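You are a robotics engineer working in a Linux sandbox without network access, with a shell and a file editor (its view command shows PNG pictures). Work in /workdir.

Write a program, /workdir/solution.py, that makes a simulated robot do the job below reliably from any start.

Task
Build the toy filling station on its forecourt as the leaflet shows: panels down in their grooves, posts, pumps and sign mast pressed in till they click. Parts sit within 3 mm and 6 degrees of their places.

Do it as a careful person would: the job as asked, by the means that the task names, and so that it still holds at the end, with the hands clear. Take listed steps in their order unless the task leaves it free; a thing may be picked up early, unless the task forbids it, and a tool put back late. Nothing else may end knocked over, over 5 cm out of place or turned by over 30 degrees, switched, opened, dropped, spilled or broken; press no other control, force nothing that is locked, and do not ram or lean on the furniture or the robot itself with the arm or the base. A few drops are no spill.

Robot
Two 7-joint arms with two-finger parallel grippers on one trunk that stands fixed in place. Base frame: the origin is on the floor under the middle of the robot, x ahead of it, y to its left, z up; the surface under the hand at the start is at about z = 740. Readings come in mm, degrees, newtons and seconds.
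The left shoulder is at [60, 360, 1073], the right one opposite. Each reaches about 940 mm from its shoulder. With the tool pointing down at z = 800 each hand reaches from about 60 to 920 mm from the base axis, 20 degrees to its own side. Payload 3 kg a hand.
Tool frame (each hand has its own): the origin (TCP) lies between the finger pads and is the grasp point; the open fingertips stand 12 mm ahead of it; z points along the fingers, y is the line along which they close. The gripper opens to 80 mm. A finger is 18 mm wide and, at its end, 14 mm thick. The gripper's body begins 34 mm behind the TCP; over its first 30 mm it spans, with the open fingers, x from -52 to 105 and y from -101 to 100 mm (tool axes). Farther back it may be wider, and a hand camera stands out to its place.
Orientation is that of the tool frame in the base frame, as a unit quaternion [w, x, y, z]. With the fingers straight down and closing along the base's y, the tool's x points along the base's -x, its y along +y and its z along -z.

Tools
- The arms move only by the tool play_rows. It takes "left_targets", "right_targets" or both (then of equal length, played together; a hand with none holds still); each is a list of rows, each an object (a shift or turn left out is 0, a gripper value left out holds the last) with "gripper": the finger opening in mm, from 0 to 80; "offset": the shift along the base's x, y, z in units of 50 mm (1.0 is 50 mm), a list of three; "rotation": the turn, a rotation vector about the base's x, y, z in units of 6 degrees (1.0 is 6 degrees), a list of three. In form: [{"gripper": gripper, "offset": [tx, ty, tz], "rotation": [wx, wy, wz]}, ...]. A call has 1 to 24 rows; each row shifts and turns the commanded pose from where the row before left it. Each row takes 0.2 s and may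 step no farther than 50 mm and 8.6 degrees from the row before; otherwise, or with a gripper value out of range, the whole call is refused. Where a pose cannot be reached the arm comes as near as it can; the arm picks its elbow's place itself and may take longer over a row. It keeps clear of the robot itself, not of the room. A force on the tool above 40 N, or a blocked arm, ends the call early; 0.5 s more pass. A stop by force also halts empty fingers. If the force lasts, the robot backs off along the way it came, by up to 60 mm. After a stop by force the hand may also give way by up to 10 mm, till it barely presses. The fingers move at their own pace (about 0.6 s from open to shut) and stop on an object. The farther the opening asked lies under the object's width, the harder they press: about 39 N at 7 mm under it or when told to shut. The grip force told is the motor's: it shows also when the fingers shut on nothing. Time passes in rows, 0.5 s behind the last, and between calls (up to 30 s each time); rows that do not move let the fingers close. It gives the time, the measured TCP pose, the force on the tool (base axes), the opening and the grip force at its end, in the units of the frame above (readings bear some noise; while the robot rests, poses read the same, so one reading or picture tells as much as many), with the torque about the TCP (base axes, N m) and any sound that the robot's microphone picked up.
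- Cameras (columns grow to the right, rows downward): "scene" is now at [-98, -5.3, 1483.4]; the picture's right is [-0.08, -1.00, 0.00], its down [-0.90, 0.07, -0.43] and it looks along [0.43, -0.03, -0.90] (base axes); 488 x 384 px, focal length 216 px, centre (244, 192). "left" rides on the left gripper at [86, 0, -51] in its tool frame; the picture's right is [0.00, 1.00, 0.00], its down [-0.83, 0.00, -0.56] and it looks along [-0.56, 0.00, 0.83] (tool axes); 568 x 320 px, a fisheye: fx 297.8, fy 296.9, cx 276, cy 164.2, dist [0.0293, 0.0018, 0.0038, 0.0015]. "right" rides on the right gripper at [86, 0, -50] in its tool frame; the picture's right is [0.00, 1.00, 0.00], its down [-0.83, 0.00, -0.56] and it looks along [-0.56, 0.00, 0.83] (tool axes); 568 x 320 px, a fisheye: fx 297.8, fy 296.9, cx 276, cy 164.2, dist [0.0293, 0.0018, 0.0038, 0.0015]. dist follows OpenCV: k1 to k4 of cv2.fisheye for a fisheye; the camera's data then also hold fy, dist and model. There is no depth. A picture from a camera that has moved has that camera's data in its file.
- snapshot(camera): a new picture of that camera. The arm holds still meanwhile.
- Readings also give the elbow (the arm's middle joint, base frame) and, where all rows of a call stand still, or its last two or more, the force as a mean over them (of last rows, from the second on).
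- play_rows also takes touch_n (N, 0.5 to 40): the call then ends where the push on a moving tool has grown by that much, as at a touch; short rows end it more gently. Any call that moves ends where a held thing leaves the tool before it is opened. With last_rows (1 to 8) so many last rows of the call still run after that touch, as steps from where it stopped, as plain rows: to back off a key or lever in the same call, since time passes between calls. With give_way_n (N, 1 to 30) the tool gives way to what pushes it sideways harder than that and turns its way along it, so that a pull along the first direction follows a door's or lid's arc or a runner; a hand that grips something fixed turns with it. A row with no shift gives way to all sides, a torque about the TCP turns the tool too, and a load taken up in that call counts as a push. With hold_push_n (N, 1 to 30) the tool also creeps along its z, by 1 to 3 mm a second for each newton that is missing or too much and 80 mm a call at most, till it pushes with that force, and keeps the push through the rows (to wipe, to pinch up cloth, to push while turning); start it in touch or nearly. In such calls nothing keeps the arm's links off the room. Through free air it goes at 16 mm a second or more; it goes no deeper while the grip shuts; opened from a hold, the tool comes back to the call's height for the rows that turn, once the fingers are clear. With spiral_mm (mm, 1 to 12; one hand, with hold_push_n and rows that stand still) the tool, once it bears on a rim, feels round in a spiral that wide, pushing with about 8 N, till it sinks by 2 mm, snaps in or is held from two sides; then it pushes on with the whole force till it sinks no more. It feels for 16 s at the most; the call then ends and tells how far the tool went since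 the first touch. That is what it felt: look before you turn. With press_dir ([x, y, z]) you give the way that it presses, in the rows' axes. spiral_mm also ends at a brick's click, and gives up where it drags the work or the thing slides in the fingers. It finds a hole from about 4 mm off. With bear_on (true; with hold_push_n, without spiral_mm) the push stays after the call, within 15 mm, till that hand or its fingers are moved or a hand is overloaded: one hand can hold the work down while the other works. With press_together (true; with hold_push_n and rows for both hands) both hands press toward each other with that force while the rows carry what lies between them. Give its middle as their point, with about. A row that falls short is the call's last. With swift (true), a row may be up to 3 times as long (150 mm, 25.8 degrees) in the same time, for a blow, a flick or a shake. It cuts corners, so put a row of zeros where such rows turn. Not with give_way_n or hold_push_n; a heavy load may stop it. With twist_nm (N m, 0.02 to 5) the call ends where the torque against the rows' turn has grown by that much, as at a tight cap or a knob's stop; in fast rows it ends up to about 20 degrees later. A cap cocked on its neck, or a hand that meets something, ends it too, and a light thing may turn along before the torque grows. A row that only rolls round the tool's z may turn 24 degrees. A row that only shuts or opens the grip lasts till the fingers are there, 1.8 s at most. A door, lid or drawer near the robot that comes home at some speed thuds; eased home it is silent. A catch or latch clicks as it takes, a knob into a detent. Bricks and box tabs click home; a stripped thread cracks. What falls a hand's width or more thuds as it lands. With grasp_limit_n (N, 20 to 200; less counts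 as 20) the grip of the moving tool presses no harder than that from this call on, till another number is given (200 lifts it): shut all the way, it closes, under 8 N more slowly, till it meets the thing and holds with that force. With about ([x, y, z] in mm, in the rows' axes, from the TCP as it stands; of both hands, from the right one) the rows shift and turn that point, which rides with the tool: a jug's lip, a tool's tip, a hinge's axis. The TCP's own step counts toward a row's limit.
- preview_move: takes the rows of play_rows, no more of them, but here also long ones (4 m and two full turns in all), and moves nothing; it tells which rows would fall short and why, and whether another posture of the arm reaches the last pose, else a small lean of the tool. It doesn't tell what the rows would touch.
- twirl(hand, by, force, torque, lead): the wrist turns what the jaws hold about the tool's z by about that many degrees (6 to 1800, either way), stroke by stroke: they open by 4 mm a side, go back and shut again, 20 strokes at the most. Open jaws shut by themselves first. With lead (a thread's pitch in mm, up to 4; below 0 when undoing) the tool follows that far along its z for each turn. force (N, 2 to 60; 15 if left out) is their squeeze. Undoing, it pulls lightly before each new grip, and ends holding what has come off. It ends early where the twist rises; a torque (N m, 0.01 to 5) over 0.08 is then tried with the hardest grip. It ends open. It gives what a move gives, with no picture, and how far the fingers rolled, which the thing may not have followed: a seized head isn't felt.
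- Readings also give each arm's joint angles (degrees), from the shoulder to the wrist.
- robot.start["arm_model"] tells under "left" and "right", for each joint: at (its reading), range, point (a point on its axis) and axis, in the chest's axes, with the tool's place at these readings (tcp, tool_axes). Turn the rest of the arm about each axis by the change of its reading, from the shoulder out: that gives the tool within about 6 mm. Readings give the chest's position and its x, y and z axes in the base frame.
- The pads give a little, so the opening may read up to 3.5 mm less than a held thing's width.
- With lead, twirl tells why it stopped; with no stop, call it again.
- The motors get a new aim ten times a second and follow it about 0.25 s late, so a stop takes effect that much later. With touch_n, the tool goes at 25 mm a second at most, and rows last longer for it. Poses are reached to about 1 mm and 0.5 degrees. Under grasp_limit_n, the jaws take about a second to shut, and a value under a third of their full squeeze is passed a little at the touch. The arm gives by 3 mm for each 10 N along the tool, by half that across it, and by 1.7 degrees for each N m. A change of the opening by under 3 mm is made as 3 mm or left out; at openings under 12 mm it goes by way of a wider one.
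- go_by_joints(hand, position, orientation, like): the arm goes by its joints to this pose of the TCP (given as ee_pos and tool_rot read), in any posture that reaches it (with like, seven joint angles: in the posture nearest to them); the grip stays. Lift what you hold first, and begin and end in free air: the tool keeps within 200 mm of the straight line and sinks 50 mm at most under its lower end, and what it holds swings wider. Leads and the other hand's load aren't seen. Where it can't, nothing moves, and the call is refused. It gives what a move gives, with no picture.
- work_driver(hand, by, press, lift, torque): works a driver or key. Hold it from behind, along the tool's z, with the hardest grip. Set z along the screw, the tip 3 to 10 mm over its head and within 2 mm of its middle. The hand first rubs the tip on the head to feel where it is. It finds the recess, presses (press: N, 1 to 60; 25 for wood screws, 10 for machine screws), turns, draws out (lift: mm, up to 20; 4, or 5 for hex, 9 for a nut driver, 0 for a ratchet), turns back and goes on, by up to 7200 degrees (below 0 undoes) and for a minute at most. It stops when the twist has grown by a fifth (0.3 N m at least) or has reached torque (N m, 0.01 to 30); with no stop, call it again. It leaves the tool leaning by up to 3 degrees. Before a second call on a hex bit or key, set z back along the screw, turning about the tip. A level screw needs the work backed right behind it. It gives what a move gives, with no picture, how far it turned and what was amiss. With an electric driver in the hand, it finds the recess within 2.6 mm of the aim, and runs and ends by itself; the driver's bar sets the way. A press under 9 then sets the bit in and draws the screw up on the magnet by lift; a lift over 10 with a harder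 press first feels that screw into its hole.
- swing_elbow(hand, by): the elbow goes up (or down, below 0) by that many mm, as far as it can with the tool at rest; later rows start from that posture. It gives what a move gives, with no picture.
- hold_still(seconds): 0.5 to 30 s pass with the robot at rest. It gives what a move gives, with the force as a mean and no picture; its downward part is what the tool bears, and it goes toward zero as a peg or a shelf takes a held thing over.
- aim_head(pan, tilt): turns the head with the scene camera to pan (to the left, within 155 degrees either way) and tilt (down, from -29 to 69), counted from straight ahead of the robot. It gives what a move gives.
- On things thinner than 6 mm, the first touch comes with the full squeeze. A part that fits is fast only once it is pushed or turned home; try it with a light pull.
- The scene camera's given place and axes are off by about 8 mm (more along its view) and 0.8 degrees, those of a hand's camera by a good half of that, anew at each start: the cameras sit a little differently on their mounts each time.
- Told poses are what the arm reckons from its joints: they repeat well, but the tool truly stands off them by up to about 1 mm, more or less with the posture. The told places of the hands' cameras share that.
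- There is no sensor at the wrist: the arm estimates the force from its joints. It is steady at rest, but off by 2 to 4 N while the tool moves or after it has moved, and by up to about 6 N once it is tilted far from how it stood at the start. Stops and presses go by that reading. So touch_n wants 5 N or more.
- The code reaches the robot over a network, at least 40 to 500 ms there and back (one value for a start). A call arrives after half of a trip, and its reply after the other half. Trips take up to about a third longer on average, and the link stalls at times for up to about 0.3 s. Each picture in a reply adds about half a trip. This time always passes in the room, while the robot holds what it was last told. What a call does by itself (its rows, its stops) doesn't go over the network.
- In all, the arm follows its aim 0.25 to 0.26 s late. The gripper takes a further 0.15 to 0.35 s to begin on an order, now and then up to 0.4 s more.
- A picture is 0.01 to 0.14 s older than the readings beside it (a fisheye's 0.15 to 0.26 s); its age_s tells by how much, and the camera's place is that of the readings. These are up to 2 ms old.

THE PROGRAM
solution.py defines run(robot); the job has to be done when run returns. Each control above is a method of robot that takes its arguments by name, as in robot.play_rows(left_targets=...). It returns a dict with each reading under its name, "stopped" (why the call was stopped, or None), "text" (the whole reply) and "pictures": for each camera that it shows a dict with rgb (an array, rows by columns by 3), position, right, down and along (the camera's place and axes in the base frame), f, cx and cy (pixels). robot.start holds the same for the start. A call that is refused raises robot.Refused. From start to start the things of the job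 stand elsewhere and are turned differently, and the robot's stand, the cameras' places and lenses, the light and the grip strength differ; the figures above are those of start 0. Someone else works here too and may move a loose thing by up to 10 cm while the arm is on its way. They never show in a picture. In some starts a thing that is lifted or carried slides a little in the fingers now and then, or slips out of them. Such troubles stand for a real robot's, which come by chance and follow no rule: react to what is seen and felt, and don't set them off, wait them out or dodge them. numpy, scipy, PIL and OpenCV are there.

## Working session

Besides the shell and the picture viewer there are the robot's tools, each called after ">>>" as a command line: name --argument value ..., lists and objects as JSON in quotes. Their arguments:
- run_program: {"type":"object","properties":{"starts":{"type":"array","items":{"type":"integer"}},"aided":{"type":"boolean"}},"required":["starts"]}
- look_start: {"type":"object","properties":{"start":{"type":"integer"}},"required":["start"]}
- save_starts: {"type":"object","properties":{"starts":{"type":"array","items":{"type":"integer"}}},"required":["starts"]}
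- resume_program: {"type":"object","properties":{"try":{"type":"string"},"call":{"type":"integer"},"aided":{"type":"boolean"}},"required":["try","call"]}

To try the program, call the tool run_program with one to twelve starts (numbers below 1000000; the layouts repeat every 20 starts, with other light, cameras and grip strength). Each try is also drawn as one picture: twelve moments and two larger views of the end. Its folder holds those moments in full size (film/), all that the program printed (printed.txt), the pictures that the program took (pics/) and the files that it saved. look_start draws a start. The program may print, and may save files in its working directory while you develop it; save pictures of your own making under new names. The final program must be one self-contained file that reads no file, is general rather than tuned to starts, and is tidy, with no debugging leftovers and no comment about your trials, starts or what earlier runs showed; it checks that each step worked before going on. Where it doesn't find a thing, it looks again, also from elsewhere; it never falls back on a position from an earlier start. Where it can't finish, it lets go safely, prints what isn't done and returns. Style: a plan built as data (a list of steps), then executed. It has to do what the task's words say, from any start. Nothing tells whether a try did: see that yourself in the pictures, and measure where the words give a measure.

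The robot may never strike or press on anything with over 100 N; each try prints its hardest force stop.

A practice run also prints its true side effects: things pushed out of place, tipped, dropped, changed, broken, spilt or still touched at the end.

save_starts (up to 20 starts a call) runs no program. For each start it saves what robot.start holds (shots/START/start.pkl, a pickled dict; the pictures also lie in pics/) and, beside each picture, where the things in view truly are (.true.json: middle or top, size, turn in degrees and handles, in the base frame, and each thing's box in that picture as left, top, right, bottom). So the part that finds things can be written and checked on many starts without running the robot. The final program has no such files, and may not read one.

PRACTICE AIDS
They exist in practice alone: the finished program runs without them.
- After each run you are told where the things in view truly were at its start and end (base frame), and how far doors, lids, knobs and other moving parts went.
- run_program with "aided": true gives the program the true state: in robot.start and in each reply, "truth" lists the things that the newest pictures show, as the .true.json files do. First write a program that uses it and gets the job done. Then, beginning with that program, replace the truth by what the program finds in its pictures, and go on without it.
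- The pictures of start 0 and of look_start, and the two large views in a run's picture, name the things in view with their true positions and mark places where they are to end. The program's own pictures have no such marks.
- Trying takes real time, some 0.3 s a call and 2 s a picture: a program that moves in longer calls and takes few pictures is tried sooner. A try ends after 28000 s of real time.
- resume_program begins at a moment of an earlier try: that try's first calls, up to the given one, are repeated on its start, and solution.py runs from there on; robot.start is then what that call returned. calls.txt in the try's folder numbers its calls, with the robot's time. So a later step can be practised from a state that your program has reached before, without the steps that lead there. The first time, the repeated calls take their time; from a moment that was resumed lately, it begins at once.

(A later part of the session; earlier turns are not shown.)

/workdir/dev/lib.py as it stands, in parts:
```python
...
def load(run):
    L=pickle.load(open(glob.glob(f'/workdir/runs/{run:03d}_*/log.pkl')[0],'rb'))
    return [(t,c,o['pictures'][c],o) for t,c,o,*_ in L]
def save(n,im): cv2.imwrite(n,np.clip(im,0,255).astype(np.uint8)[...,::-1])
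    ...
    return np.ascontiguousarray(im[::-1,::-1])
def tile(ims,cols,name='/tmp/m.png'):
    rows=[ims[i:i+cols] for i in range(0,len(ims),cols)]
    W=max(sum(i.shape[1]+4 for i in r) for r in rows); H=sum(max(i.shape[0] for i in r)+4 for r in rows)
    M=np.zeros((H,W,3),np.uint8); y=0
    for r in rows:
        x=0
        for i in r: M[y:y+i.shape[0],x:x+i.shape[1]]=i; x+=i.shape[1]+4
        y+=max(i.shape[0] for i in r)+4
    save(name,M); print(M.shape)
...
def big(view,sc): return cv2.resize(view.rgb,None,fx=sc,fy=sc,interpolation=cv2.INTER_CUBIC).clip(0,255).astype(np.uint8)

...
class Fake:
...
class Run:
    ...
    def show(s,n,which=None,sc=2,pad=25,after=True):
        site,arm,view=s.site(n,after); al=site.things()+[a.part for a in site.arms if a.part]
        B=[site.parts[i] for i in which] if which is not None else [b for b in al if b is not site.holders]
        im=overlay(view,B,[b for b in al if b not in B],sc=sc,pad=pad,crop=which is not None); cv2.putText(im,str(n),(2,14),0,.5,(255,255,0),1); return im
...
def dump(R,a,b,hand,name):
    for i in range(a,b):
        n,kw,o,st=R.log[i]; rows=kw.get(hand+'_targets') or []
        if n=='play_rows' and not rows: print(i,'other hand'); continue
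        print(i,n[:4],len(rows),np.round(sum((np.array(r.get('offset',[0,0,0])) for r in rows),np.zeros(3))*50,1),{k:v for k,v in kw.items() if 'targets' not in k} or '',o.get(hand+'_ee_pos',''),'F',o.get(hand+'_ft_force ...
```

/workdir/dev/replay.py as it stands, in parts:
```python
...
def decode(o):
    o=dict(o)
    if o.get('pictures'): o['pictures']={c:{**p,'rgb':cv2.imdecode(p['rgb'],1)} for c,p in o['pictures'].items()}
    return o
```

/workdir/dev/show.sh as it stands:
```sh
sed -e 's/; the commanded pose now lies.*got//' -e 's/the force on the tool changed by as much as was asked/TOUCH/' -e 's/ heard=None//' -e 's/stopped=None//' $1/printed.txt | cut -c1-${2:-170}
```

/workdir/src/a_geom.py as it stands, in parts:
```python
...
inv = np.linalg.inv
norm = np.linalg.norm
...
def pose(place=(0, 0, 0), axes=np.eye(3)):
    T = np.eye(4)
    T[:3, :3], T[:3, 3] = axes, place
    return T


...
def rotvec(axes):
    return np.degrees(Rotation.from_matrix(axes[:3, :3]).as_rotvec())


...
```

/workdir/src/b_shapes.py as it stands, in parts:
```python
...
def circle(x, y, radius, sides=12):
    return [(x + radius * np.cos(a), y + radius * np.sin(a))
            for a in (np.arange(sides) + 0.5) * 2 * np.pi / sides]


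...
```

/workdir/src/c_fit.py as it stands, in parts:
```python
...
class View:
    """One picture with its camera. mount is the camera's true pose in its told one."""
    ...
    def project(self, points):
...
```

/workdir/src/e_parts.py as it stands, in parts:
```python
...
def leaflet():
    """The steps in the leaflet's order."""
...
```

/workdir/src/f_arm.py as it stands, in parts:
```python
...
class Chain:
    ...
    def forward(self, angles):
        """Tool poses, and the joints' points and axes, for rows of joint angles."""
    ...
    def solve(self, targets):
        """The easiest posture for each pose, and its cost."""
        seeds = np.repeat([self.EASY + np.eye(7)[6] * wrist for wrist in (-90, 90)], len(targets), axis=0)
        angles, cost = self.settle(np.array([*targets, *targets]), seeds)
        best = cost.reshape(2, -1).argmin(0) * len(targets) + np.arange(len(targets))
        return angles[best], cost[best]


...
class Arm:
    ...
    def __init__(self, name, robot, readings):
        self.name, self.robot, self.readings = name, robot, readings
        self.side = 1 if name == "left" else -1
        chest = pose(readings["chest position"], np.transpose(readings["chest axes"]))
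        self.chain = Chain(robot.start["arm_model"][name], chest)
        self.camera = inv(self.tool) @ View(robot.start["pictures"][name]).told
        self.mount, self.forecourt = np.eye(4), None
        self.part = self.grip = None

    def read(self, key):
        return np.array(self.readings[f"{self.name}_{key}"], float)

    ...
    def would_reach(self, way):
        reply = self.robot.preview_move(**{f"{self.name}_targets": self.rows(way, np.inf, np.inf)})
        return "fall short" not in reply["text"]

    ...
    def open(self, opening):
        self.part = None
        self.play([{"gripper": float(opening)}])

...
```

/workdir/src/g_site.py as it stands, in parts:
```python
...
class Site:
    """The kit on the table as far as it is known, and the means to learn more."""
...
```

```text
truly, at the start (base frame, mm): red door panel middle [550.0, 250.0, 782.0], turned -90.0 degrees; blue window panel middle [550.0, 350.0, 782.0], turned -90.0 degrees; yellow wall panel middle [635.0, 250.0, 782.0], turned -90.0 degrees; red shop roof middle [658.0, -372.0, 762.0], turned 125.0 degrees; black toy ramp middle [663.0, -155.0, 758.0], turned -7.0 degrees; grooved post middle [460.0, 225.0, 792.0], turned -90.0 degrees; grooved post middle [460.0, 280.0, 792.0], turned -90.0 degrees; grooved post middle [460.0, 335.0, 792.0], turned -90.0 degrees; grooved post middle [460.0, 390.0, 792.0], turned -90.0 degrees; red toy fuel pump middle [399.0, -106.0, 758.0], turned 100.0 degrees; green toy fuel pump middle [493.0, -164.0, 758.0], turned -151.0 degrees; yellow sign mast middle [575.0, -149.0, 755.0], turned -151.0 degrees; toy forecourt middle [555.0, 34.0, 755.0], turned -90.0 degrees; red t-shirt middle [833.0, 502.0, 772.0], its own corners (two of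 the hem, then the upper outer ends) [[754.0, 497.0, 741.0], [826.0, 506.0, 741.0], [882.0, 403.0, 741.0], [778.0, 578.0, 741.0]], the middle of its top edge [916.0, 480.0, 745.0], 20% lying open; filling station leaflet middle [858.0, 53.0, 873.0], turned -98.0 degrees; filling station kit board middle [540.0, 20.0, 752.0], turned -90.0 degrees
truly, at the end (base frame, mm): red door panel middle [559.0, 106.0, 796.0], turned -90.0 degrees; blue window panel middle [596.0, 142.0, 796.0], turned 0.0 degrees; yellow wall panel middle [632.0, 105.0, 796.0], turned -90.0 degrees; red shop roof middle [596.0, 106.0, 846.0], turned 90.0 degrees; black toy ramp middle [663.0, -155.0, 758.0], turned -7.0 degrees; grooved post middle [631.0, 142.0, 796.0], turned -90.0 degrees; grooved post middle [631.0, 70.0, 796.0], turned -90.0 degrees; grooved post middle [559.0, 142.0, 796.0], turned -90.0 degrees; grooved post middle [559.0, 70.0, 796.0], turned -90.0 degrees; red toy fuel pump middle [399.0, -106.0, 758.0], turned 100.0 degrees; green toy fuel pump middle [493.0, -164.0, 758.0], turned -151.0 degrees; yellow sign mast middle [575.0, -149.0, 755.0], turned -151.0 degrees; blue lead middle [470.0, 735.0, 742.0]
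 gap 3.6 
    down h=2.2 nose [0.09 0.62] [0.1  0.03 0.27] F [ 0.6 -2.1 -2.3] gap 3.6 
    home h=0.7 nose [0.09 0.32] [0.1  0.03 0.27] F [-0.1 -0.4  0.8] gap 3.6 
   sits 0.83 [-0.37 -0.53  0.53 -0.55  0.46  0.24]
roof 441.0
   [295] route 0.4s r w15.9 at[-0.  0. 25.] lean0 yaw125 c0.4+0.0 -> r w15.9 at[-0.  0. 25.] lean0 yaw90 c1.3+0.0 
   [309] vantage yaw-135 lean26 d288
   [314] held 0.86/148 0.89/152 moved [ 0.21  0.5   0.07  0.22 -0.05 -0.18] gap 15.3
    gate h=10.8 nose [ 0.03 -0.24] [-0.25 -0.07  0.18] F [-2.4  0.9 -0.8] gap 15.3 
    enter h=3.9 nose [ 0.25 -0.24] [-0.25 -0.07  0.18] F [-2.4  0.6 -1.6] gap 15.3 
    down h=1.8 nose [ 0.25 -0.23] [-0.25 -0.07  0.18] F [-2.3  1.1 -1.9] gap 15.3 
    home h=1.3 nose [-0.05 -0.16] [-0.09 -0.07  0.18] F [-0.6  0.2  0.2] gap 15.3 
   sits 0.49 [-0.14  0.19  1.34  0.01 -0.02  0.05]
sign mast 498.4
   [336] NO ROUTE
sign mast: no way was found to take hold of it
   [336] NO ROUTE
sign mast: no way was found to take hold of it
   [336] NO ROUTE
sign mast: no way was found to take hold of it
   [336] NO ROUTE
sign mast: no way was found to take hold of it
   [336] NO ROUTE
sign mast: no way was found to take hold of it
   [336] NO ROUTE
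sign mast: no way was found to take hold of it
   [336] NO ROUTE
sign mast: no way was found to take hold of it
   [336] NO ROUTE
sign mast: no way was found to take hold of it
   [336] NO ROUTE
sign mast: no way was found to take hold of it
   [336] NO ROUTE
sign mast: no way was found to take hold of it
   [336] NO ROUTE
sign mast: no way was found to take hold of it
   [336] NO ROUTE
sign mast: no way was found to take hold of it
   [336] NO ROUTE
sign mast: no way was found to take hold of it
   [336] NO ROUTE
sign mast: no way was found to take hold of it
   [336] NO ROUTE
sign mast: no way was found to take hold of it
   [336] NO ROUTE
sign mast: no way was found to take hold of it
   [336] NO ROUTE
sign mast: no way was found to take hold of it
   [336] NO ROUTE
sign mast: no way was found to take hold of it
   [336] NO ROUTE
sign mast: no way was found to take hold of it
   [336] NO ROUTE
sign mast: no way was found to take hold of it
   [336] NO ROUTE
sign mast: no way was found to take hold of it
   [336] NO ROUTE
sign mast: no way was found to take hold of it
   [336] NO ROUTE
sign mast: no way was found to take hold of it
   [336] NO ROUTE
sign mast: no way was found to take hold of it
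Not done: sign mast, red pump, green pump, ramp
calls 340 cpu 430 wall 1142

start 35: the program ran to its end; ended at 949 s after 540 calls; force stops 0; side effects: none; picture: runs/015_start35/film.png
truly, at the start (base frame, mm): red door panel middle [600.0, 250.0, 782.0], turned -90.0 degrees; blue window panel middle [600.0, 350.0, 782.0], turned -90.0 degrees; yellow wall panel middle [685.0, 250.0, 782.0], turned -90.0 degrees; red shop roof middle [652.0, -404.0, 762.0], turned 40.0 degrees; black toy ramp middle [464.0, -34.0, 758.0], turned 23.0 degrees; grooved post middle [510.0, 225.0, 792.0], turned -90.0 degrees; grooved post middle [510.0, 280.0, 792.0], turned -90.0 degrees; grooved post middle [510.0, 335.0, 792.0], turned -90.0 degrees; grooved post middle [510.0, 390.0, 792.0], turned -90.0 degrees; red toy fuel pump middle [433.0, -276.0, 758.0], turned -11.0 degrees; green toy fuel pump middle [575.0, -186.0, 758.0], turned -16.0 degrees; yellow sign mast middle [644.0, -165.0, 755.0], turned 142.0 degrees; toy forecourt middle [605.0, 34.0, 755.0], turned -90.0 degrees; filling station kit board middle [590.0, 20.0, 752.0], turned -90.0 degrees; filling station leaflet middle [896.0, -50.0, 873.0], turned -85.0 degrees; red t-shirt middle [883.0, 502.0, 772.0], its own corners (two of the hem, then the upper outer ends) [[804.0, 497.0, 741.0], [876.0, 506.0, 741.0], [932.0, 403.0, 741.0], [828.0, 578.0, 741.0]], the middle of its top edge [966.0, 480.0, 745.0], 20% lying open
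truly, at the end (base frame, mm): red door panel middle [610.0, 105.0, 796.0], turned -90.0 degrees; blue window panel middle [646.0, 142.0, 796.0], turned 0.0 degrees; yellow wall panel middle [681.0, 105.0, 796.0], turned -90.0 degrees; red shop roof middle [646.0, 105.0, 846.0], turned 90.0 degrees; black toy ramp middle [564.0, -103.0, 758.0], turned -90.0 degrees; grooved post middle [682.0, 142.0, 796.0], turned -90.0 degrees; grooved post middle [682.0, 69.0, 795.0], turned -90.0 degrees; grooved post middle [610.0, 142.0, 796.0], turned -90.0 degrees; grooved post middle [610.0, 69.0, 795.0], turned -90.0 degrees; red toy fuel pump middle [628.0, 10.0, 784.0], turned -90.0 degrees; green toy fuel pump middle [628.0, -46.0, 784.0], turned -90.0 degrees; yellow sign mast middle [678.0, -46.0, 805.0], turned 90.0 degrees
1]
green pump 714.1
   [432] route 8.9s r w27.9 at[ 0. -4.  9.] lean10 yaw74 c0.7+0.0 -> l w27.9 at[ 0.  1. 52.] lean10 yaw0 c1.6+0.8 meet [ 586. -130.  917.]
   [437] route 9.8s r w27.9 at[ 0. -8.  9.] lean10 yaw74 c1.2+0.0 -> l w27.9 at[ 0.  1. 52.] lean10 yaw0 c1.6+0.8 meet [ 586. -130.  917.]
   [445] route 3.0s  -> l w27.9 at[ 0.  1. 52.] lean10 yaw0 c1.6+0.8 meet [ 586. -130.  917.]
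   [451] go_by_joints left None [ 586.13   31.65 1034.64] [  12.   10.   10.  120.   72.   51. -117.]
   [455] held 0.82/141 moved [ 0.74 -0.29  0.97 -0.02 -1.14  0.17] gap 27.3
   [467] vantage yaw135 lean26 d288
   [472] held 0.85/116 0.81/130 moved [0.06 0.12 2.36 0.18 2.55 0.03] gap 27.3
    gate h=12.4 nose [ 0.21 -0.17] [0.24 0.13 0.22] F [ 1.   1.3 -0.7] gap 27.3 
    enter h=5.2 nose [-0.11 -0.43] [0.24 0.13 0.22] F [0.3 0.8 0. ] gap 27.3 
    down h=1.5 nose [ 0.08 -0.42] [0.24 0.13 0.22] F [0.1 1.2 1.2] gap 27.3 
   [477] play_rows stopped=None heard=snap
    home h=0.1 nose [ 0.25 -0.59] [-0.1   0.24  0.21] F [-1.3  1.7  3.6] gap 27.3 
   [484] refit_forecourt right 0.86 [ 1.18  1.24  0.26  0.43  0.17 -0.06]
   sits 0.82 [-0.08  0.01  0.06  0.03 -0.22  0.5 ]
ramp 827.4
   [484] route 18.1s l w63.6 at[14.  0.  3.] lean20 yaw22 c2.2+0.0 -> r w63.6 at[44.  0. 14.] lean10 yaw90 c0.9+0.0 meet [ 586. -130.  981.]
   [489] refit_lying ramp 0.52 n=1 [462.2  -34.29 757.6 ] d=145
   [495] route 3.5s  -> r w63.6 at[44.  0. 14.] lean10 yaw90 c0.9+0.0 meet [ 586. -130.  981.]
   [496] play_rows stopped=stopped in row 15 (left hand): the held thing left the tool; the commanded pose is now the measured one heard=thud
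ramp: it slipped out of the fingers
   [501] refit_lying ramp 0.72 n=4 [ 488.96 -123.42  757.27] d=228
   [501] route 2.2s r w63.6 at[43.  0. 14.] lean0 yaw-38 c0.7+0.5 -> r w63.6 at[43.  0. 14.] lean0 yaw-90 c1.3+0.0 
   [513] go_by_joints right None [ 563.11 -120.16  939.93] [ 68.  16. -43. 124.  15.  45. 105.]
   [518] vantage yaw-120 lean26 d288
   [523] held 0.70/163 0.75/156 moved [ 0.43  1.07 -0.41 -0.21 -0.94  0.23] gap 63.6
    gate h=16.8 nose [-0.09  0.18] [-0.15 -0.   -0.11] F [ 0.5 -0.6  1.5] gap 63.6 
    enter h=10.0 nose [0.14 0.09] [-0.15 -0.   -0.11] F [-0.5 -1.3  1.9] gap 63.6 
    down h=1.3 nose [0.17 0.21] [-0.15 -0.   -0.11] F [-0.4 -0.9  1.5] gap 63.6 
    home h=1.0 nose [0.08 0.21] [-0.15 -0.   -0.11] F [-0.7 -0.8  2.3] gap 63.6 
   sits 0.65 [-0.18  0.16 -0.25 -0.13 -0.31 -0.04]
The filling station is built.
calls 540 cpu 130 wall 1218
```

```bash
cd /workdir && python dev/events.py 015 | cut -c1-240; grep -n "blocked\|REFUSED\|out of reach\|pop\|thud" runs/015_*/printed.txt | cut -c1-220; grep -h "sits" runs/015_*/printed.txt | awk '{print $2}' | sort -n | head -20 | tr '\n' ' '
```

```text
  015_start29 [139] post 3 in left: shifted [-9.7 54.9 60. ] tilt 0->0 from [410.0, 385.0, 813.0] to [410.0, 440.0, 792.0] gap 0.0  stopped in row 3 (left hand): the held thing left the tool; 
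  015_start30 [325] roof in right: shifted [-0.1 -0.2  5.4] tilt 0->1 from [646.0, 106.0, 880.0] to [646.0, 107.0, 850.0] gap 15.1  
  015_start30 [468] green pump in right: shifted [ 0.2  0.1 10.6] tilt 97->90 from [541.0, -136.0, 765.0] to [541.0, -136.0, 758.0] gap 0.0  stopped in row 1 (right hand): the held thing left the tool;
  015_start30 [527] green pump in right: shifted [ 2.1 -0.1  3.4] tilt 0->2 from [628.0, -46.0, 958.0] to [627.0, -45.0, 814.0] gap 27.2  
  015_start33 [435-436] green toy fuel pump moved [478.0, -291.0, 758.0] yaw -47.0 -> [503.0, -348.0, 758.0] yaw -47.0 tilt 90
  015_start35 [496] ramp in left: shifted [ 24.7  76.4 152.4] tilt 0->0 from [464.0, -34.0, 819.0] to [488.0, -123.0, 758.0] gap 7.5 thud stopped in row 15 (left hand): the held thing left the tool;
runs/015_start24/printed.txt:81:   [286] play_rows stopped=stopped in row 3 (left hand): the force on the tool changed by as much as was asked; the commanded pose now lies on the row's line, as far along as the tool got 
runs/015_start30/printed.txt:121:   [488] play_rows stopped=stopped in row 18 (right hand): the arm was blocked (forearm on something outside); the commanded pose is now the measured one heard=None
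runs/015_start30/printed.txt:124:   [489] play_rows stopped=stopped in row 4 (right hand): the arm was blocked; the commanded pose is now the measured one heard=None
runs/015_start30/printed.txt:127:   [490] play_rows stopped=stopped in row 4 (right hand): the arm was blocked; the commanded pose is now the measured one heard=None
runs/015_start33/printed.txt:129:   [439] play_rows stopped=stopped in row 2 (right hand): the arm was blocked; the commanded pose is now the measured one heard=None
runs/015_start33/printed.txt:130:   [440] go_by_joints stopped=stopped (right hand): the arm was blocked (forearm on something outside); the commanded pose is now the measured one heard=None
runs/015_start33/printed.txt:131:   [440] go_by_joints right stopped (right hand): the arm was blocked (forearm on something outside); the commanded pose is now the measured one [ 511.69 -339.7   938.29] [ -93.   37.   9
runs/015_start35/printed.txt:55:   [218] play_rows stopped=None heard=pop
runs/015_start35/printed.txt:75:   [291] play_rows stopped=None heard=pop
runs/015_start35/printed.txt:134:   [496] play_rows stopped=stopped in row 15 (left hand): the held thing left the tool; the commanded pose is now the measured one heard=thud
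0.45 0.45 0.46 0.49 0.49 0.49 0.5 0.52 0.53 0.61 0.63 0.64 0.65 0.66 0.67 0.68 0.68 0.69 0.69 0.69 
```

```bash
cd /workdir && sh dev/show.sh runs/015_start30 170 | sed -n '108,132p'; echo; sh dev/show.sh runs/015_start35 170 | sed -n '42,82p'; cat > /tmp/a.py <<'E'
exec(open('/workdir/dev/lib.py').read())
for run,a,b in (('015_start30',484,492),('015_start33',434,452)):
    R=Run(run)
    for i in range(a,b):
        n,kw,o,st=R.log[i]
        if 'right_ee_pos' in o: print(i,n,[k for k in kw][:1],len(kw.get('right_targets',[])),o['right_ee_pos'],'q',np.round(o['right_joint angles']),'elbow',np.round(o['right_elbow']),'| L',np.round(o['left_ee_pos']),np.round(o['left_elbow']))
E
python /tmp/a.py
```

```text
    enter h=4.6 nose [-0.33  0.21] [ 0.21  0.   -0.2 ] F [-0.1  1.2  1. ] gap 19.4 
    down h=1.9 nose [-0.23  0.02] [ 0.21  0.   -0.2 ] F [-0.6  0.4  1.9] gap 19.4 
   [450] play_rows  heard=snap
    home h=0.6 nose [0.15 0.34] [ 0.12  0.41 -0.03] F [-1.1  0.8  2.4] gap 19.4 
   sits 0.71 [-0.22  0.32 -0.33  0.35 -0.92 -0.81]
green pump 829.2
   [457] route 8.8s r w27.9 at[ 0. -4. 10.] lean0 yaw41 c0.5+0.5 -> l w27.9 at[ 0.  1. 52.] lean10 yaw0 c1.6+0.8 meet [ 584. -130.  935.]
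   [468] play_rows stopped=stopped in row 1 (right hand): the held thing left the tool; the commanded pose is now the measured one
green pump: it slipped out of the fingers
   [471] refit_lying green pump 0.84 n=6 [ 540.29 -136.1   756.89] d=214
   [471] route 14.5s l w27.9 at[ 0. -4. 10.] lean0 yaw41 c2.0+1.0 -> r w27.9 at[ 0.  1. 52.] lean10 yaw0 c1.2+0.8 meet [ 584. -130.  935.]
   [482] route 2.6s  -> r w27.9 at[ 0.  1. 52.] lean10 yaw0 c1.2+0.8 meet [ 584. -130.  934.]
   [486] go_by_joints left None [ 584.25 -119.74  977.78] [  27.   26.   12.  105.   69.   36. -107.]
   [488] play_rows stopped=stopped in row 18 (right hand): the arm was blocked (forearm on something outside); the commanded pose is now the measured one
green pump: the right arm was stopped on its way
   [488] route 3.5s  -> r w27.9 at[ 0. -1. 52.] lean10 yaw-180 c1.2+1.6 meet [ 584. -130.  913.]
   [489] play_rows stopped=stopped in row 4 (right hand): the arm was blocked; the commanded pose is now the measured one
green pump: the right arm was stopped on its way
   [489] detour l w27.9 at[ 0. -4. 11.] lean50 yaw-90 c0.0+0.0 -> l w27.9 at[ 0. -4. 11.] lean0 yaw-90 c1.4+0.0 [466.22  -8.84 760.58]
   [490] play_rows stopped=stopped in row 4 (right hand): the arm was blocked; the commanded pose is now the measured one
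green pump: the right arm was stopped on its way
   [490] detour l w27.9 at[ 0. -4. 11.] lean50 yaw-90 c0.0+0.0 -> l w27.9 at[ 0. -4. 11.] lean0 yaw-90 c1.4+0.0 [466.22  -8.84 760.58]
   [495] play_rows stopped=stopped in row 14 (left hand): TOUCH
   [499] route 12.8s l w27.9 at[ 0. -4. 10.] lean0 yaw-90 c0.6+0.0 -> r w27.9 at[ 0.  1. 52.] lean10 yaw0 c2.2+0.8 meet [ 584. -130.  935.]
   [507] route 2.1s  -> r w27.9 at[ 0.  1. 52.] lean10 yaw0 c2.2+0.8 meet [ 584. -130.  935.]

   [176] held 0.59/112 0.61/130 moved [-0.04 -0.29  0.74 -0.25 -0.21  0.02] gap 15.6
    gate h=12.6 nose [-0.05  0.12] [-0.21  0.08  0.28] F [ 1.3  0.7 -0.3] gap 15.6 
    enter h=4.2 nose [-0.06  0.04] [-0.21  0.08  0.28] F [0.4 0.5 0.3] gap 15.6 
    down h=2.2 nose [0.24 0.34] [-0.21  0.08  0.28] F [0.5 0.6 0.6] gap 15.6 
   [183] play_rows  heard=snap
    home h=-0.4 nose [0.34 0.64] [ 0.19 -0.16  0.28] F [2.2 1.1 2.1] gap 15.6 
   sits 0.76 [ 0.13  0.02  0.37  0.1  -0.36  0.8 ]
yellow wall 301.7
   [190] route 0.5s l w4.0 at[ 0.  0. 60.] lean0 yaw-90 c0.1+0.0 -> l w4.0 at[ 0.  0. 60.] lean0 yaw-90 c0.1+0.6 
   [206] vantage yaw45 lean26 d318
   [211] held 0.92/85 0.91/112 moved [ 0.64 -0.24 -0.85  0.15 -0.23 -0.16] gap 3.6
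    gate h=80.0 nose [ 0.29 -0.05] [ 0.24  0.12 -0.3 ] F [ 0.4  0.  -0.3] gap 3.6 
    enter h=72.3 nose [ 0.55 -0.24] [ 0.24 -0.04 -0.3 ] F [-0.5  0.3 -0.9] gap 3.6 
   [218] play_rows  heard=pop
    down h=2.3 nose [0.82 0.24] [ 0.24  0.12 -0.3 ] F [1.1 1.1 0.7] gap 3.6 
    home h=1.1 nose [0.77 0.03] [ 0.32 -0.12 -0.3 ] F [1.2 1.9 2.9] gap 3.6 
   [221] play_rows  heard=snap
   sits 0.83 [ 0.62 -0.15  0.16  0.01  0.28 -0.19]
blue window 354.3
   [226] route 0.6s l w4.0 at[ 0.  0. 60.] lean10 yaw-90 c0.4+0.0 -> l w4.0 at[ 0.  0. 60.] lean10 yaw0 c0.4+0.0 
   [240] vantage yaw75 lean26 d288
   [245] held 0.51/97 0.83/165 moved [ 1.18  0.   -0.11  0.08 -0.07 -0.32] gap 3.6
    gate h=80.8 nose [0.06 0.19] [0.05 0.2  0.51] F [ 0.2  0.3 -0.4] gap 3.6 
    enter h=71.7 nose [ 0.24 -0.  ] [0.05 0.2  0.51] F [ 1.9 -0.2 -0.1] gap 3.6 
    down h=1.7 nose [-0.1   0.24] [0.05 0.2  0.51] F [-0.6  0.   0.6] gap 3.6 
    home h=0.4 nose [0.41 0.14] [0.05 0.09 0.51] F [-1.2  0.6  3.2] gap 3.6 
   sits 0.76 [0.73 1.1  0.16 0.98 0.33 0.42]
red door 409.4
   [261] route 0.3s l w4.0 at[ 0.  0. 60.] lean0 yaw-90 c0.1+0.0 -> l w4.0 at[ 0.  0. 60.] lean0 yaw-90 c0.1+0.5 
   [275] vantage yaw45 lean26 d288
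   [280] held 0.84/101 0.84/144 moved [-0.09 -0.43 -0.81  0.15  0.04 -0.41] gap 3.6
    gate h=79.9 nose [-0.17  0.17] [-0.11  0.28  0.17] F [1.1 1.8 0.8] gap 3.6 
    enter h=72.1 nose [-0.17 -0.02] [-0.11  0.28  0.17] F [0.5 1.1 0.9] gap 3.6 
   [291] play_rows  heard=pop
    down h=1.8 nose [0.49 0.42] [-0.11  0.28  0.17] F [0.  0.6 0.4] gap 3.6 
    home h=1.0 nose [0.44 0.11] [-0.03  0.03  0.17] F [0.5 1.  2.5] gap 3.6 
   [294] play_rows  heard=snap
   sits 0.82 [ 0.76 -0.22  0.85 -0.25 -0.04  0.09]
roof 466.1
   [299] route 0.4s r w15.9 at[-0.  0. 25.] lean0 yaw40 c0.4+0.0 -> r w15.9 at[-0.  0. 25.] lean0 yaw90 c1.4+0.0 
   [314] vantage yaw-45 lean26 d288
484 play_rows ['left_targets'] 0 [429.8, -399.9, 1035.9] q [ 26. -34. -31. 152. -19.  59.   9.] elbow [ -25. -449. 1375.] | L [ 584. -121.  928.] [ 373.  413. 1150.]
485 play_rows ['left_targets'] 0 [429.9, -399.9, 1035.9] q [ 26. -34. -31. 152. -19.  59.   9.] elbow [ -25. -449. 1375.] | L [ 584. -120.  978.] [ 365.  419. 1174.]
486 go_by_joints ['hand'] 0 [429.8, -400.0, 1035.9] q [ 26. -34. -31. 152. -19.  59.   9.] elbow [ -25. -449. 1375.] | L [ 584. -120.  978.] [ 241.  247. 1321.]
487 play_rows ['left_targets'] 0 [429.9, -399.9, 1035.9] q [ 26. -34. -31. 152. -19.  59.   9.] elbow [ -25. -449. 1375.] | L [ 584. -119.  928.] [ 260.  239. 1301.]
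488 play_rows ['right_targets'] 18 [579.4, -283.6, 1064.1] q [  87.  -27.  -86.  127.   25.   57. -100.] elbow [ 136. -502. 1357.] | L [ 584. -119.  928.] [ 260.  238. 1301.]
489 play_rows ['right_targets'] 17 [578.5, -283.8, 1063.9] q [  87.  -27.  -86.  127.   25.   56. -100.] elbow [ 135. -502. 1357.] | L [ 584. -119.  928.] [ 260.  238. 1301.]
490 play_rows ['right_targets'] 17 [577.5, -284.6, 1064.5] q [ 86. -27. -85. 128.  25.  56. -99.] elbow [ 133. -502. 1358.] | L [ 584. -120.  928.] [ 260.  238. 1301.]
491 play_rows ['right_targets'] 17 [429.6, -400.0, 1035.7] q [ 14. -31. -19. 153. -12.  57.   3.] elbow [ -25. -408. 1384.] | L [ 584. -120.  928.] [ 260.  239. 1301.]
434 play_rows ['right_targets'] 2 [485.9, -283.0, 938.5] q [ -90.   39.   99.  145.  -50.   54. -177.] elbow [ 141. -548. 1327.] | L [ 430.  399. 1036.] [ -16.  327. 1389.]
435 go_by_joints ['hand'] 0 [486.5, -282.3, 938.5] q [ -90.   41.   98.  145.  -51.   55. -176.] elbow [ 143. -556. 1321.] | L [ 430.  400. 1036.] [ -17.  327. 1389.]
436 play_rows ['right_targets'] 9 [486.7, -284.2, 815.7] q [ -67.   41.   68.  144.  -67.   41. -167.] elbow [ 220. -541. 1292.] | L [ 430.  399. 1036.] [ -16.  327. 1389.]
438 play_rows ['right_targets'] 9 [511.8, -339.4, 887.9] q [ -85.   40.   84.  142.  -56.   49. -182.] elbow [ 160. -560. 1311.] | L [ 430.  399. 1036.] [ -17.  327. 1389.]
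439 play_rows ['right_targets'] 2 [510.9, -338.2, 925.0] q [ -91.   40.   92.  142.  -52.   53. -184.] elbow [ 139. -560. 1318.] | L [ 430.  400. 1036.] [ -17.  327. 1389.]
440 go_by_joints ['hand'] 0 [511.6, -337.3, 936.2] q [ -93.   37.   95.  142.  -49.   53. -186.] elbow [ 134. -550. 1329.] | L [ 430.  400. 1036.] [ -17.  327. 1389.]
441 play_rows ['right_targets'] 9 [511.8, -339.1, 816.3] q [ -70.   40.   65.  141.  -65.   40. -176.] elbow [ 207. -551. 1293.] | L [ 430.  399. 1036.] [ -16.  327. 1389.]
443 play_rows ['right_targets'] 4 [511.8, -339.6, 786.7] q [ -66.   43.   59.  139.  -69.   38. -174.] elbow [ 225. -556. 1276.] | L [ 430.  400. 1036.] [ -17.  327. 1389.]
444 play_rows ['right_targets'] 5 [512.7, -338.5, 761.7] q [ -62.   46.   54.  137.  -73.   37. -170.] elbow [ 241. -557. 1260.] | L [ 430.  400. 1036.] [ -17.  327. 1389.]
445 play_rows ['right_targets'] 1 [512.6, -338.7, 761.7] q [ -62.   46.   54.  137.  -73.   37. -170.] elbow [ 241. -557. 1260.] | L [ 430.  400. 1036.] [ -17.  327. 1389.]
446 play_rows ['right_targets'] 1 [512.6, -338.7, 761.7] q [ -62.   46.   54.  137.  -73.   37. -170.] elbow [ 241. -557. 1260.] | L [ 430.  400. 1036.] [ -17.  327. 1389.]
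447 play_rows ['right_targets'] 5 [512.0, -339.1, 781.5] q [ -64.   43.   58.  139.  -70.   38. -172.] elbow [ 230. -554. 1274.] | L [ 430.  400. 1036.] [ -16.  327. 1389.]
448 play_rows ['right_targets'] 3 [512.1, -339.5, 821.6] q [ -71.   38.   66.  141.  -62.   40. -177.] elbow [ 205. -546. 1299.] | L [ 430.  399. 1036.] [ -16.  327. 1389.]
449 play_rows ['right_targets'] 22 [434.3, -79.9, 928.1] q [-66.  46.  88. 156.  17.   6. -93.] elbow [ 230. -537. 1289.] | L [ 430.  400. 1036.] [ -17.  327. 1389.]
450 play_rows ['right_targets'] 2 [434.9, -79.6, 979.3] q [-75.  43. 100. 156.  20.  13. -88.] elbow [ 190. -536. 1315.] | L [ 430.  400. 1036.] [ -16.  327. 1389.]
451 go_by_joints ['hand'] 0 [434.8, -80.9, 978.5] q [   8.   -9.   19.  149.   80.   47. -127.] elbow [  84. -330. 1397.] | L [ 430.  399. 1036.] [ -16.  327. 1389.]
```

```bash
cd /workdir && cat > /tmp/a.py <<'E'
exec(open('/workdir/dev/lib.py').read())
R=Run('014_start20')
v=View(RP.decode(R.log[15][2])['pictures']['scene']); im=big(v,2)
for y in (-560,-600,-640,-680):
    p=v.project(np.array([(x,y,0) for x in range(100,1100,20)],float))
    for q in p: cv2.circle(im,tuple(int(a) for a in (q+.5)*2),1,(255,0,255),-1)
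    cv2.putText(im,str(y),tuple(int(a) for a in p[18]*2),0,.35,(255,255,0),1)
for y in (-600,-640,-680):
  for x in (950,1000):
    p=v.project(np.array([(x,y,z) for z in range(740,1500,20)],float))
    for q in p: cv2.circle(im,tuple(int(a) for a in (q+.5)*2),1,(255,0,0) if x==950 else (0,160,0),-1)
save('/tmp/m.png',im)
E
python /tmp/a.py; ls runs/015_start29/film | head -20
```

```text
00_0s.png
01_20s.png
02_40s.png
03_63s.png
04_79s.png
05_105s.png
06_127s.png
07_159s.png
08_188s.png
09_232s.png
10_275s.png
11_341s.png
```

View /tmp/m.png

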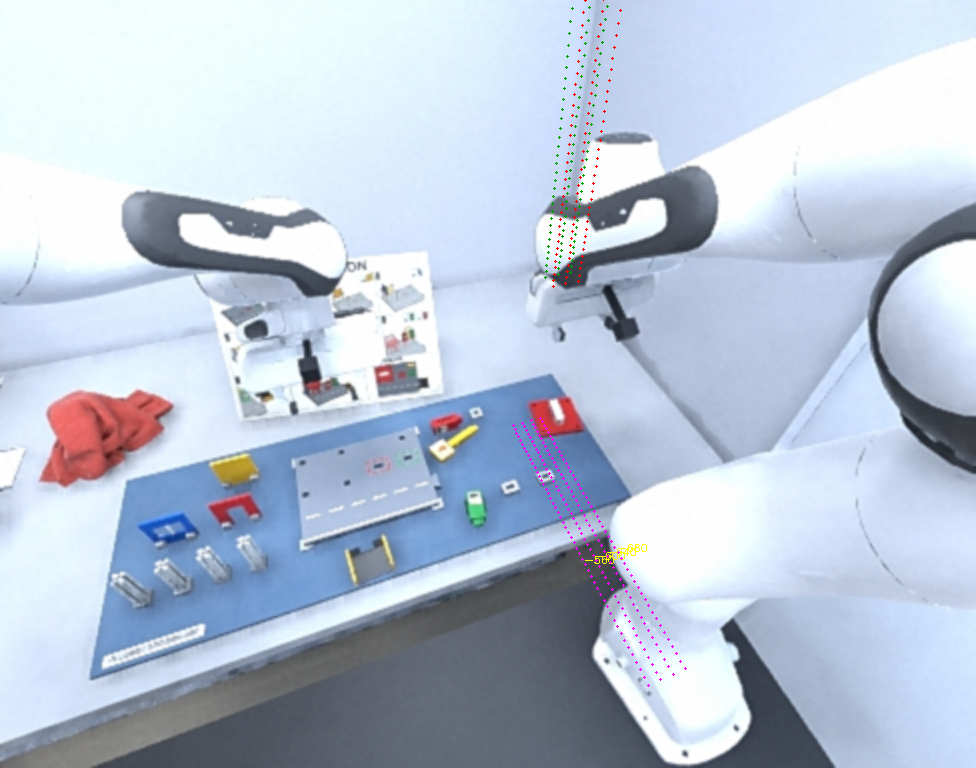

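```bash
cd /workdir && cat > /tmp/data.py <<'E'
exec(open('/workdir/dev/lib.py').read())
D=[]
for d in sorted(glob.glob('/workdir/runs/015*')):
    R=Run(os.path.basename(d)); site=Site(Fake(RP.decode(R.log[0][2])),leaflet()); last=R.log[0][2]
    for i,(n,kw,o,st) in enumerate(R.log):
        if 'left_ee_pos' not in o: continue
        for h in('left','right'):
            rows=kw.get(h+'_targets')
            if n=='play_rows' and rows and not o['stopped'] and 'out of reach' not in o['text'] and np.abs(np.subtract(o[h+'_joint angles'],last[h+'_joint angles'])).max()>15:
                D.append(dict(run=d[-2:],i=i,h=h,chain=getattr(site,h).chain,q0=np.array(last[h+'_joint angles']),q1=np.array(o[h+'_joint angles']),rows=rows,e0=np.array(last[h+'_elbow']),e1=np.array(o[h+'_elbow'])))
        last=o
pickle.dump(D,open('/tmp/D.pkl','wb')); print(len(D))
print(R.log[0][2]['arm_model']['right']); print([c[2] for c in R.log if c[0]=='preview_move'][0]['text'])
E
python /tmp/data.py; cat > /tmp/a.py <<'E'
exec(open('/workdir/dev/lib.py').read())
D=pickle.load(open('/tmp/D.pkl','rb'))
def sim(d,W=np.ones(7),k=0,rest=None,sub=2):
    q=d['q0'].copy(); c=d['chain']; T=c.forward(q[None])[0][0]
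    for r in d['rows']:
        for s in range(sub):
            T=pose(T[:3,3]+np.array(r.get('offset',[0,0,0]))*50/sub,Rotation.from_rotvec(np.radians(np.array(r.get('rotation',[0,0,0]))*6/sub)).as_matrix()@T[:3,:3])
            t,p,a=c.forward(q[None]); t,p,a=t[0],p[0],a[0]
            miss=np.r_[(T-t)[:3,3]/300,np.radians(rotvec(T@inv(t)))]
            J=np.hstack([np.cross(a,t[:3,3]-p)/300,a]).T
            e=np.radians(rest(d,q)-q)*k/sub if k else np.zeros(7)
            q=np.clip(q+np.degrees(e+W*(J.T@np.linalg.solve(J@(W[:,None]*J.T)+1e-5*np.eye(6),miss-J@e))),c.low,c.high)
    return q
def elbow(d,q): return d['chain'].forward(q[None])[1][0,3]
print([np.round(elbow(d,d['q1'])-d['e1']) for d in D[:6]])
S=D[::6]
for name,kw in (('pinv',{}),*[(f'mid{k}',dict(k=k,rest=lambda d,q:(d['chain'].low+d['chain'].high)/2)) for k in(.01,.03)],*[(f'at{k}',dict(k=k,rest=lambda d,q:d['chain'].at)) for k in(.01,.03,.1)]):
    e=np.array([norm(elbow(d,sim(d,**kw))-elbow(d,d['q1'])) for d in S]); print(name,np.percentile(e,[50,80,95,100]).round(1))
E
python /tmp/a.py
```

```text
795
{'at': [5.06, 4.1, 3.5, 117.16, -0.3, 58.74, 8.68], 'range': [[-164.0, 164.0], [-99.0, 99.0], [-164.0, 164.0], [6.0, 174.0], [-164.0, 164.0], [-33.0, 179.0], [-209.0, 119.0]], 'point': [[60.0, -360.0, 0.0], [60.0, -360.0, 0.0], [82.5, -358.0, 315.2], [163.9, -345.7, 309.3], [530.7, -290.0, 180.6], [530.7, -290.0, 180.6], [617.7, -276.7, 73.6]], 'axis': [[0.0, 0.0, 1.0], [-0.0882, 0.9961, 0.0], [0.0712, 0.0063, 0.9974], [-0.1487, 0.9889, 0.0044], [0.8451, 0.1293, -0.5188], [-0.1514, 0.9885, -0.0002], [0.0002, -0.0001, -1.0]], 'slides': [False, False, False, False, False, False, False], 'tcp': [617.8, -276.7, -26.4], 'tool_axes': [[-1.0, -0.0004, -0.0002], [-0.0004, 1.0, -0.0001], [0.0002, -0.0001, -1.0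]]}
right hand would fall short: row 2, 3 (row 2: the arm would meet the other arm; short by 35.0 mm and 0.0 degrees; another posture of the arm reaches the last pose)
[array([0., 0., 0.]), array([-0.,  0., -0.]), array([-0.,  1.,  1.]), array([-0.,  0.,  0.]), array([-1., -0.,  0.]), array([-0.,  0.,  1.])]
pinv [ 1.   2.1  4.9 53.2]
mid0.01 [ 1.7  4.1  9.3 39.2]
mid0.03 [ 4.3  7.6 17.2 85.9]
at0.01 [ 1.1  4.8  9.4 44. ]
at0.03 [ 1.9  7.7 21.3 93.9]
at0.1 [  4.4  15.2  44.2 145.8]
```

```bash
cd /workdir && cat > /tmp/a.py <<'E'
exec(open('/workdir/dev/lib.py').read())
R=Run('015_start29'); dump(R,136,142,'left','post'); print(R.snaps)
ims=[]
for n in (142,163,166):
    if n not in R.snaps: n=min(s for s in R.snaps if s>=n)
    site,arm,view=R.site(n); print(n,[t for t in R.log[n][2]['truth'] if 'post' in t['name'] and t['centre'][2]<780]); im=big(view,2); cv2.putText(im,str(n),(2,14),0,.5,(255,255,0),1); 
    p=view.project(np.array([370,385,760.]))*2; x,y=np.clip(p,(250,200),(886,440)).astype(int); ims.append(cv2.resize(im[y-200:y+200,x-250:x+250],None,fx=1.3,fy=1.3))
R=Run('015_start25'); ims.append(R.show(101,[1,2],sc=3,pad=20))
tile(ims,2)
E
python /tmp/a.py | cut -c1-250
```

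```text
136 play 1 [0. 0. 0.]  [409.7, 385.2, 817.2] F [-0.8, 0.8, 0.6] 15.6   [([581.0, 192.0, 796.0], -91.0, 0), ([581.0, 120.0, 796.0], -90.0, 0), ([410.0, 385.0, 793.0], -90.0, 0), ([410.0, 440.0, 792.0], -90.0, 0)]
137 play 1 [0. 0. 0.]  [409.7, 385.2, 817.2] F [-0.7, 0.9, 0.5] 15.6   [([581.0, 192.0, 796.0], -91.0, 0), ([581.0, 120.0, 796.0], -90.0, 0), ([410.0, 385.0, 793.0], -90.0, 0), ([410.0, 440.0, 792.0], -90.0, 0)]
138 play 5 [ 0.  0. 20.]  [409.7, 385.3, 837.5] F [-1.2, 0.3, -0.9] 15.6   [([581.0, 192.0, 796.0], -91.0, 0), ([581.0, 120.0, 796.0], -90.0, 0), ([410.0, 385.0, 813.0], -90.0, 0), ([410.0, 440.0, 792.0], -90.0, 0)]
139 play 3 [ 0.  0. 40.]  [409.8, 385.1, 877.0] F [-0.3, 0.1, -0.7] 0.0  STOP [([581.0, 192.0, 796.0], -91.0, 0), ([581.0, 120.0, 796.0], -90.0, 0), ([360.0, 385.0, 760.0], -90.0, 96), ([410.0, 440.0, 792.0], -90.0, 0)]
140 play 8 [33.2  0.6 14.3]  [442.2, 385.1, 891.3] F [-2.1, 1.6, 0.2] 0.0   [([581.0, 192.0, 796.0], -91.0, 0), ([581.0, 120.0, 796.0], -90.0, 0), ([360.0, 385.0, 760.0], -90.0, 96), ([410.0, 440.0, 792.0], -90.0, 0)]
141 play 3 [0.8 0.6 0. ]  [443.5, 386.2, 891.2] F [-1.6, 0.8, 0.4] 79.7   [([581.0, 192.0, 796.0], -91.0, 0), ([581.0, 120.0, 796.0], -90.0, 0), ([360.0, 385.0, 760.0], -90.0, 96), ([410.0, 440.0, 792.0], -90.0, 0)]
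[6, 9, 12, 15, 18, 21, 24, 29, 32, 35, 38, 41, 44, 49, 54, 57, 62, 75, 76, 92, 93, 98, 111, 112, 127, 128, 133, 142, 147, 150, 153, 158, 163, 166, 171, 176, 181, 186, 191, 196, 201, 206, 209]
142 [{'name': 'grooved post', 'centre': [360.0, 385.0, 760.0], 'size': [16.0, 16.0, 87.0], 'yaw': -90.0, 'tilt': 96, 'foot_top_z': [747.0, 772.0]}]
163 [{'name': 'grooved post', 'centre': [360.0, 385.0, 760.0], 'size': [16.0, 16.0, 87.0], 'yaw': -90.0, 'tilt': 96, 'foot_top_z': [747.0, 772.0]}]
166 [{'name': 'grooved post', 'centre': [360.0, 385.0, 760.0], 'size': [16.0, 16.0, 87.0], 'yaw': -90.0, 'tilt': 96, 'foot_top_z': [747.0, 772.0]}]Traceback (most recent call last):
    m, n = a.shape[-2:]
    ^^^^
ValueError: not enough values to unpack (expected 2, got 0)

During handling of the above exception, another exception occurred:

Traceback (most recent call last):
  File "/tmp/a.py", line 8, in <module>
    R=Run('015_start25'); ims.append(R.show(101,[1,2],sc=3,pad=20))
                                     ~~~~~~^^^^^^^^^^^^^^^^^^^^^^^
  File "<string>", line 116, in show
  File "<string>", line 11, in overlay
  File "/workdir/src/c_fit.py", line 132, in find_edges
    edges = visible_edges(view, body, bodies)
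  File "/workdir/src/c_fit.py", line 112, in visible_edges
    sight = unit(apply(inv(body.pose), view.pose[:3, 3]) - s.point)
                       ~~~^^^^^^^^^^^
numpy.linalg.LinAlgError: 0-dimensional array given. Array must be at least two-dimensional
```

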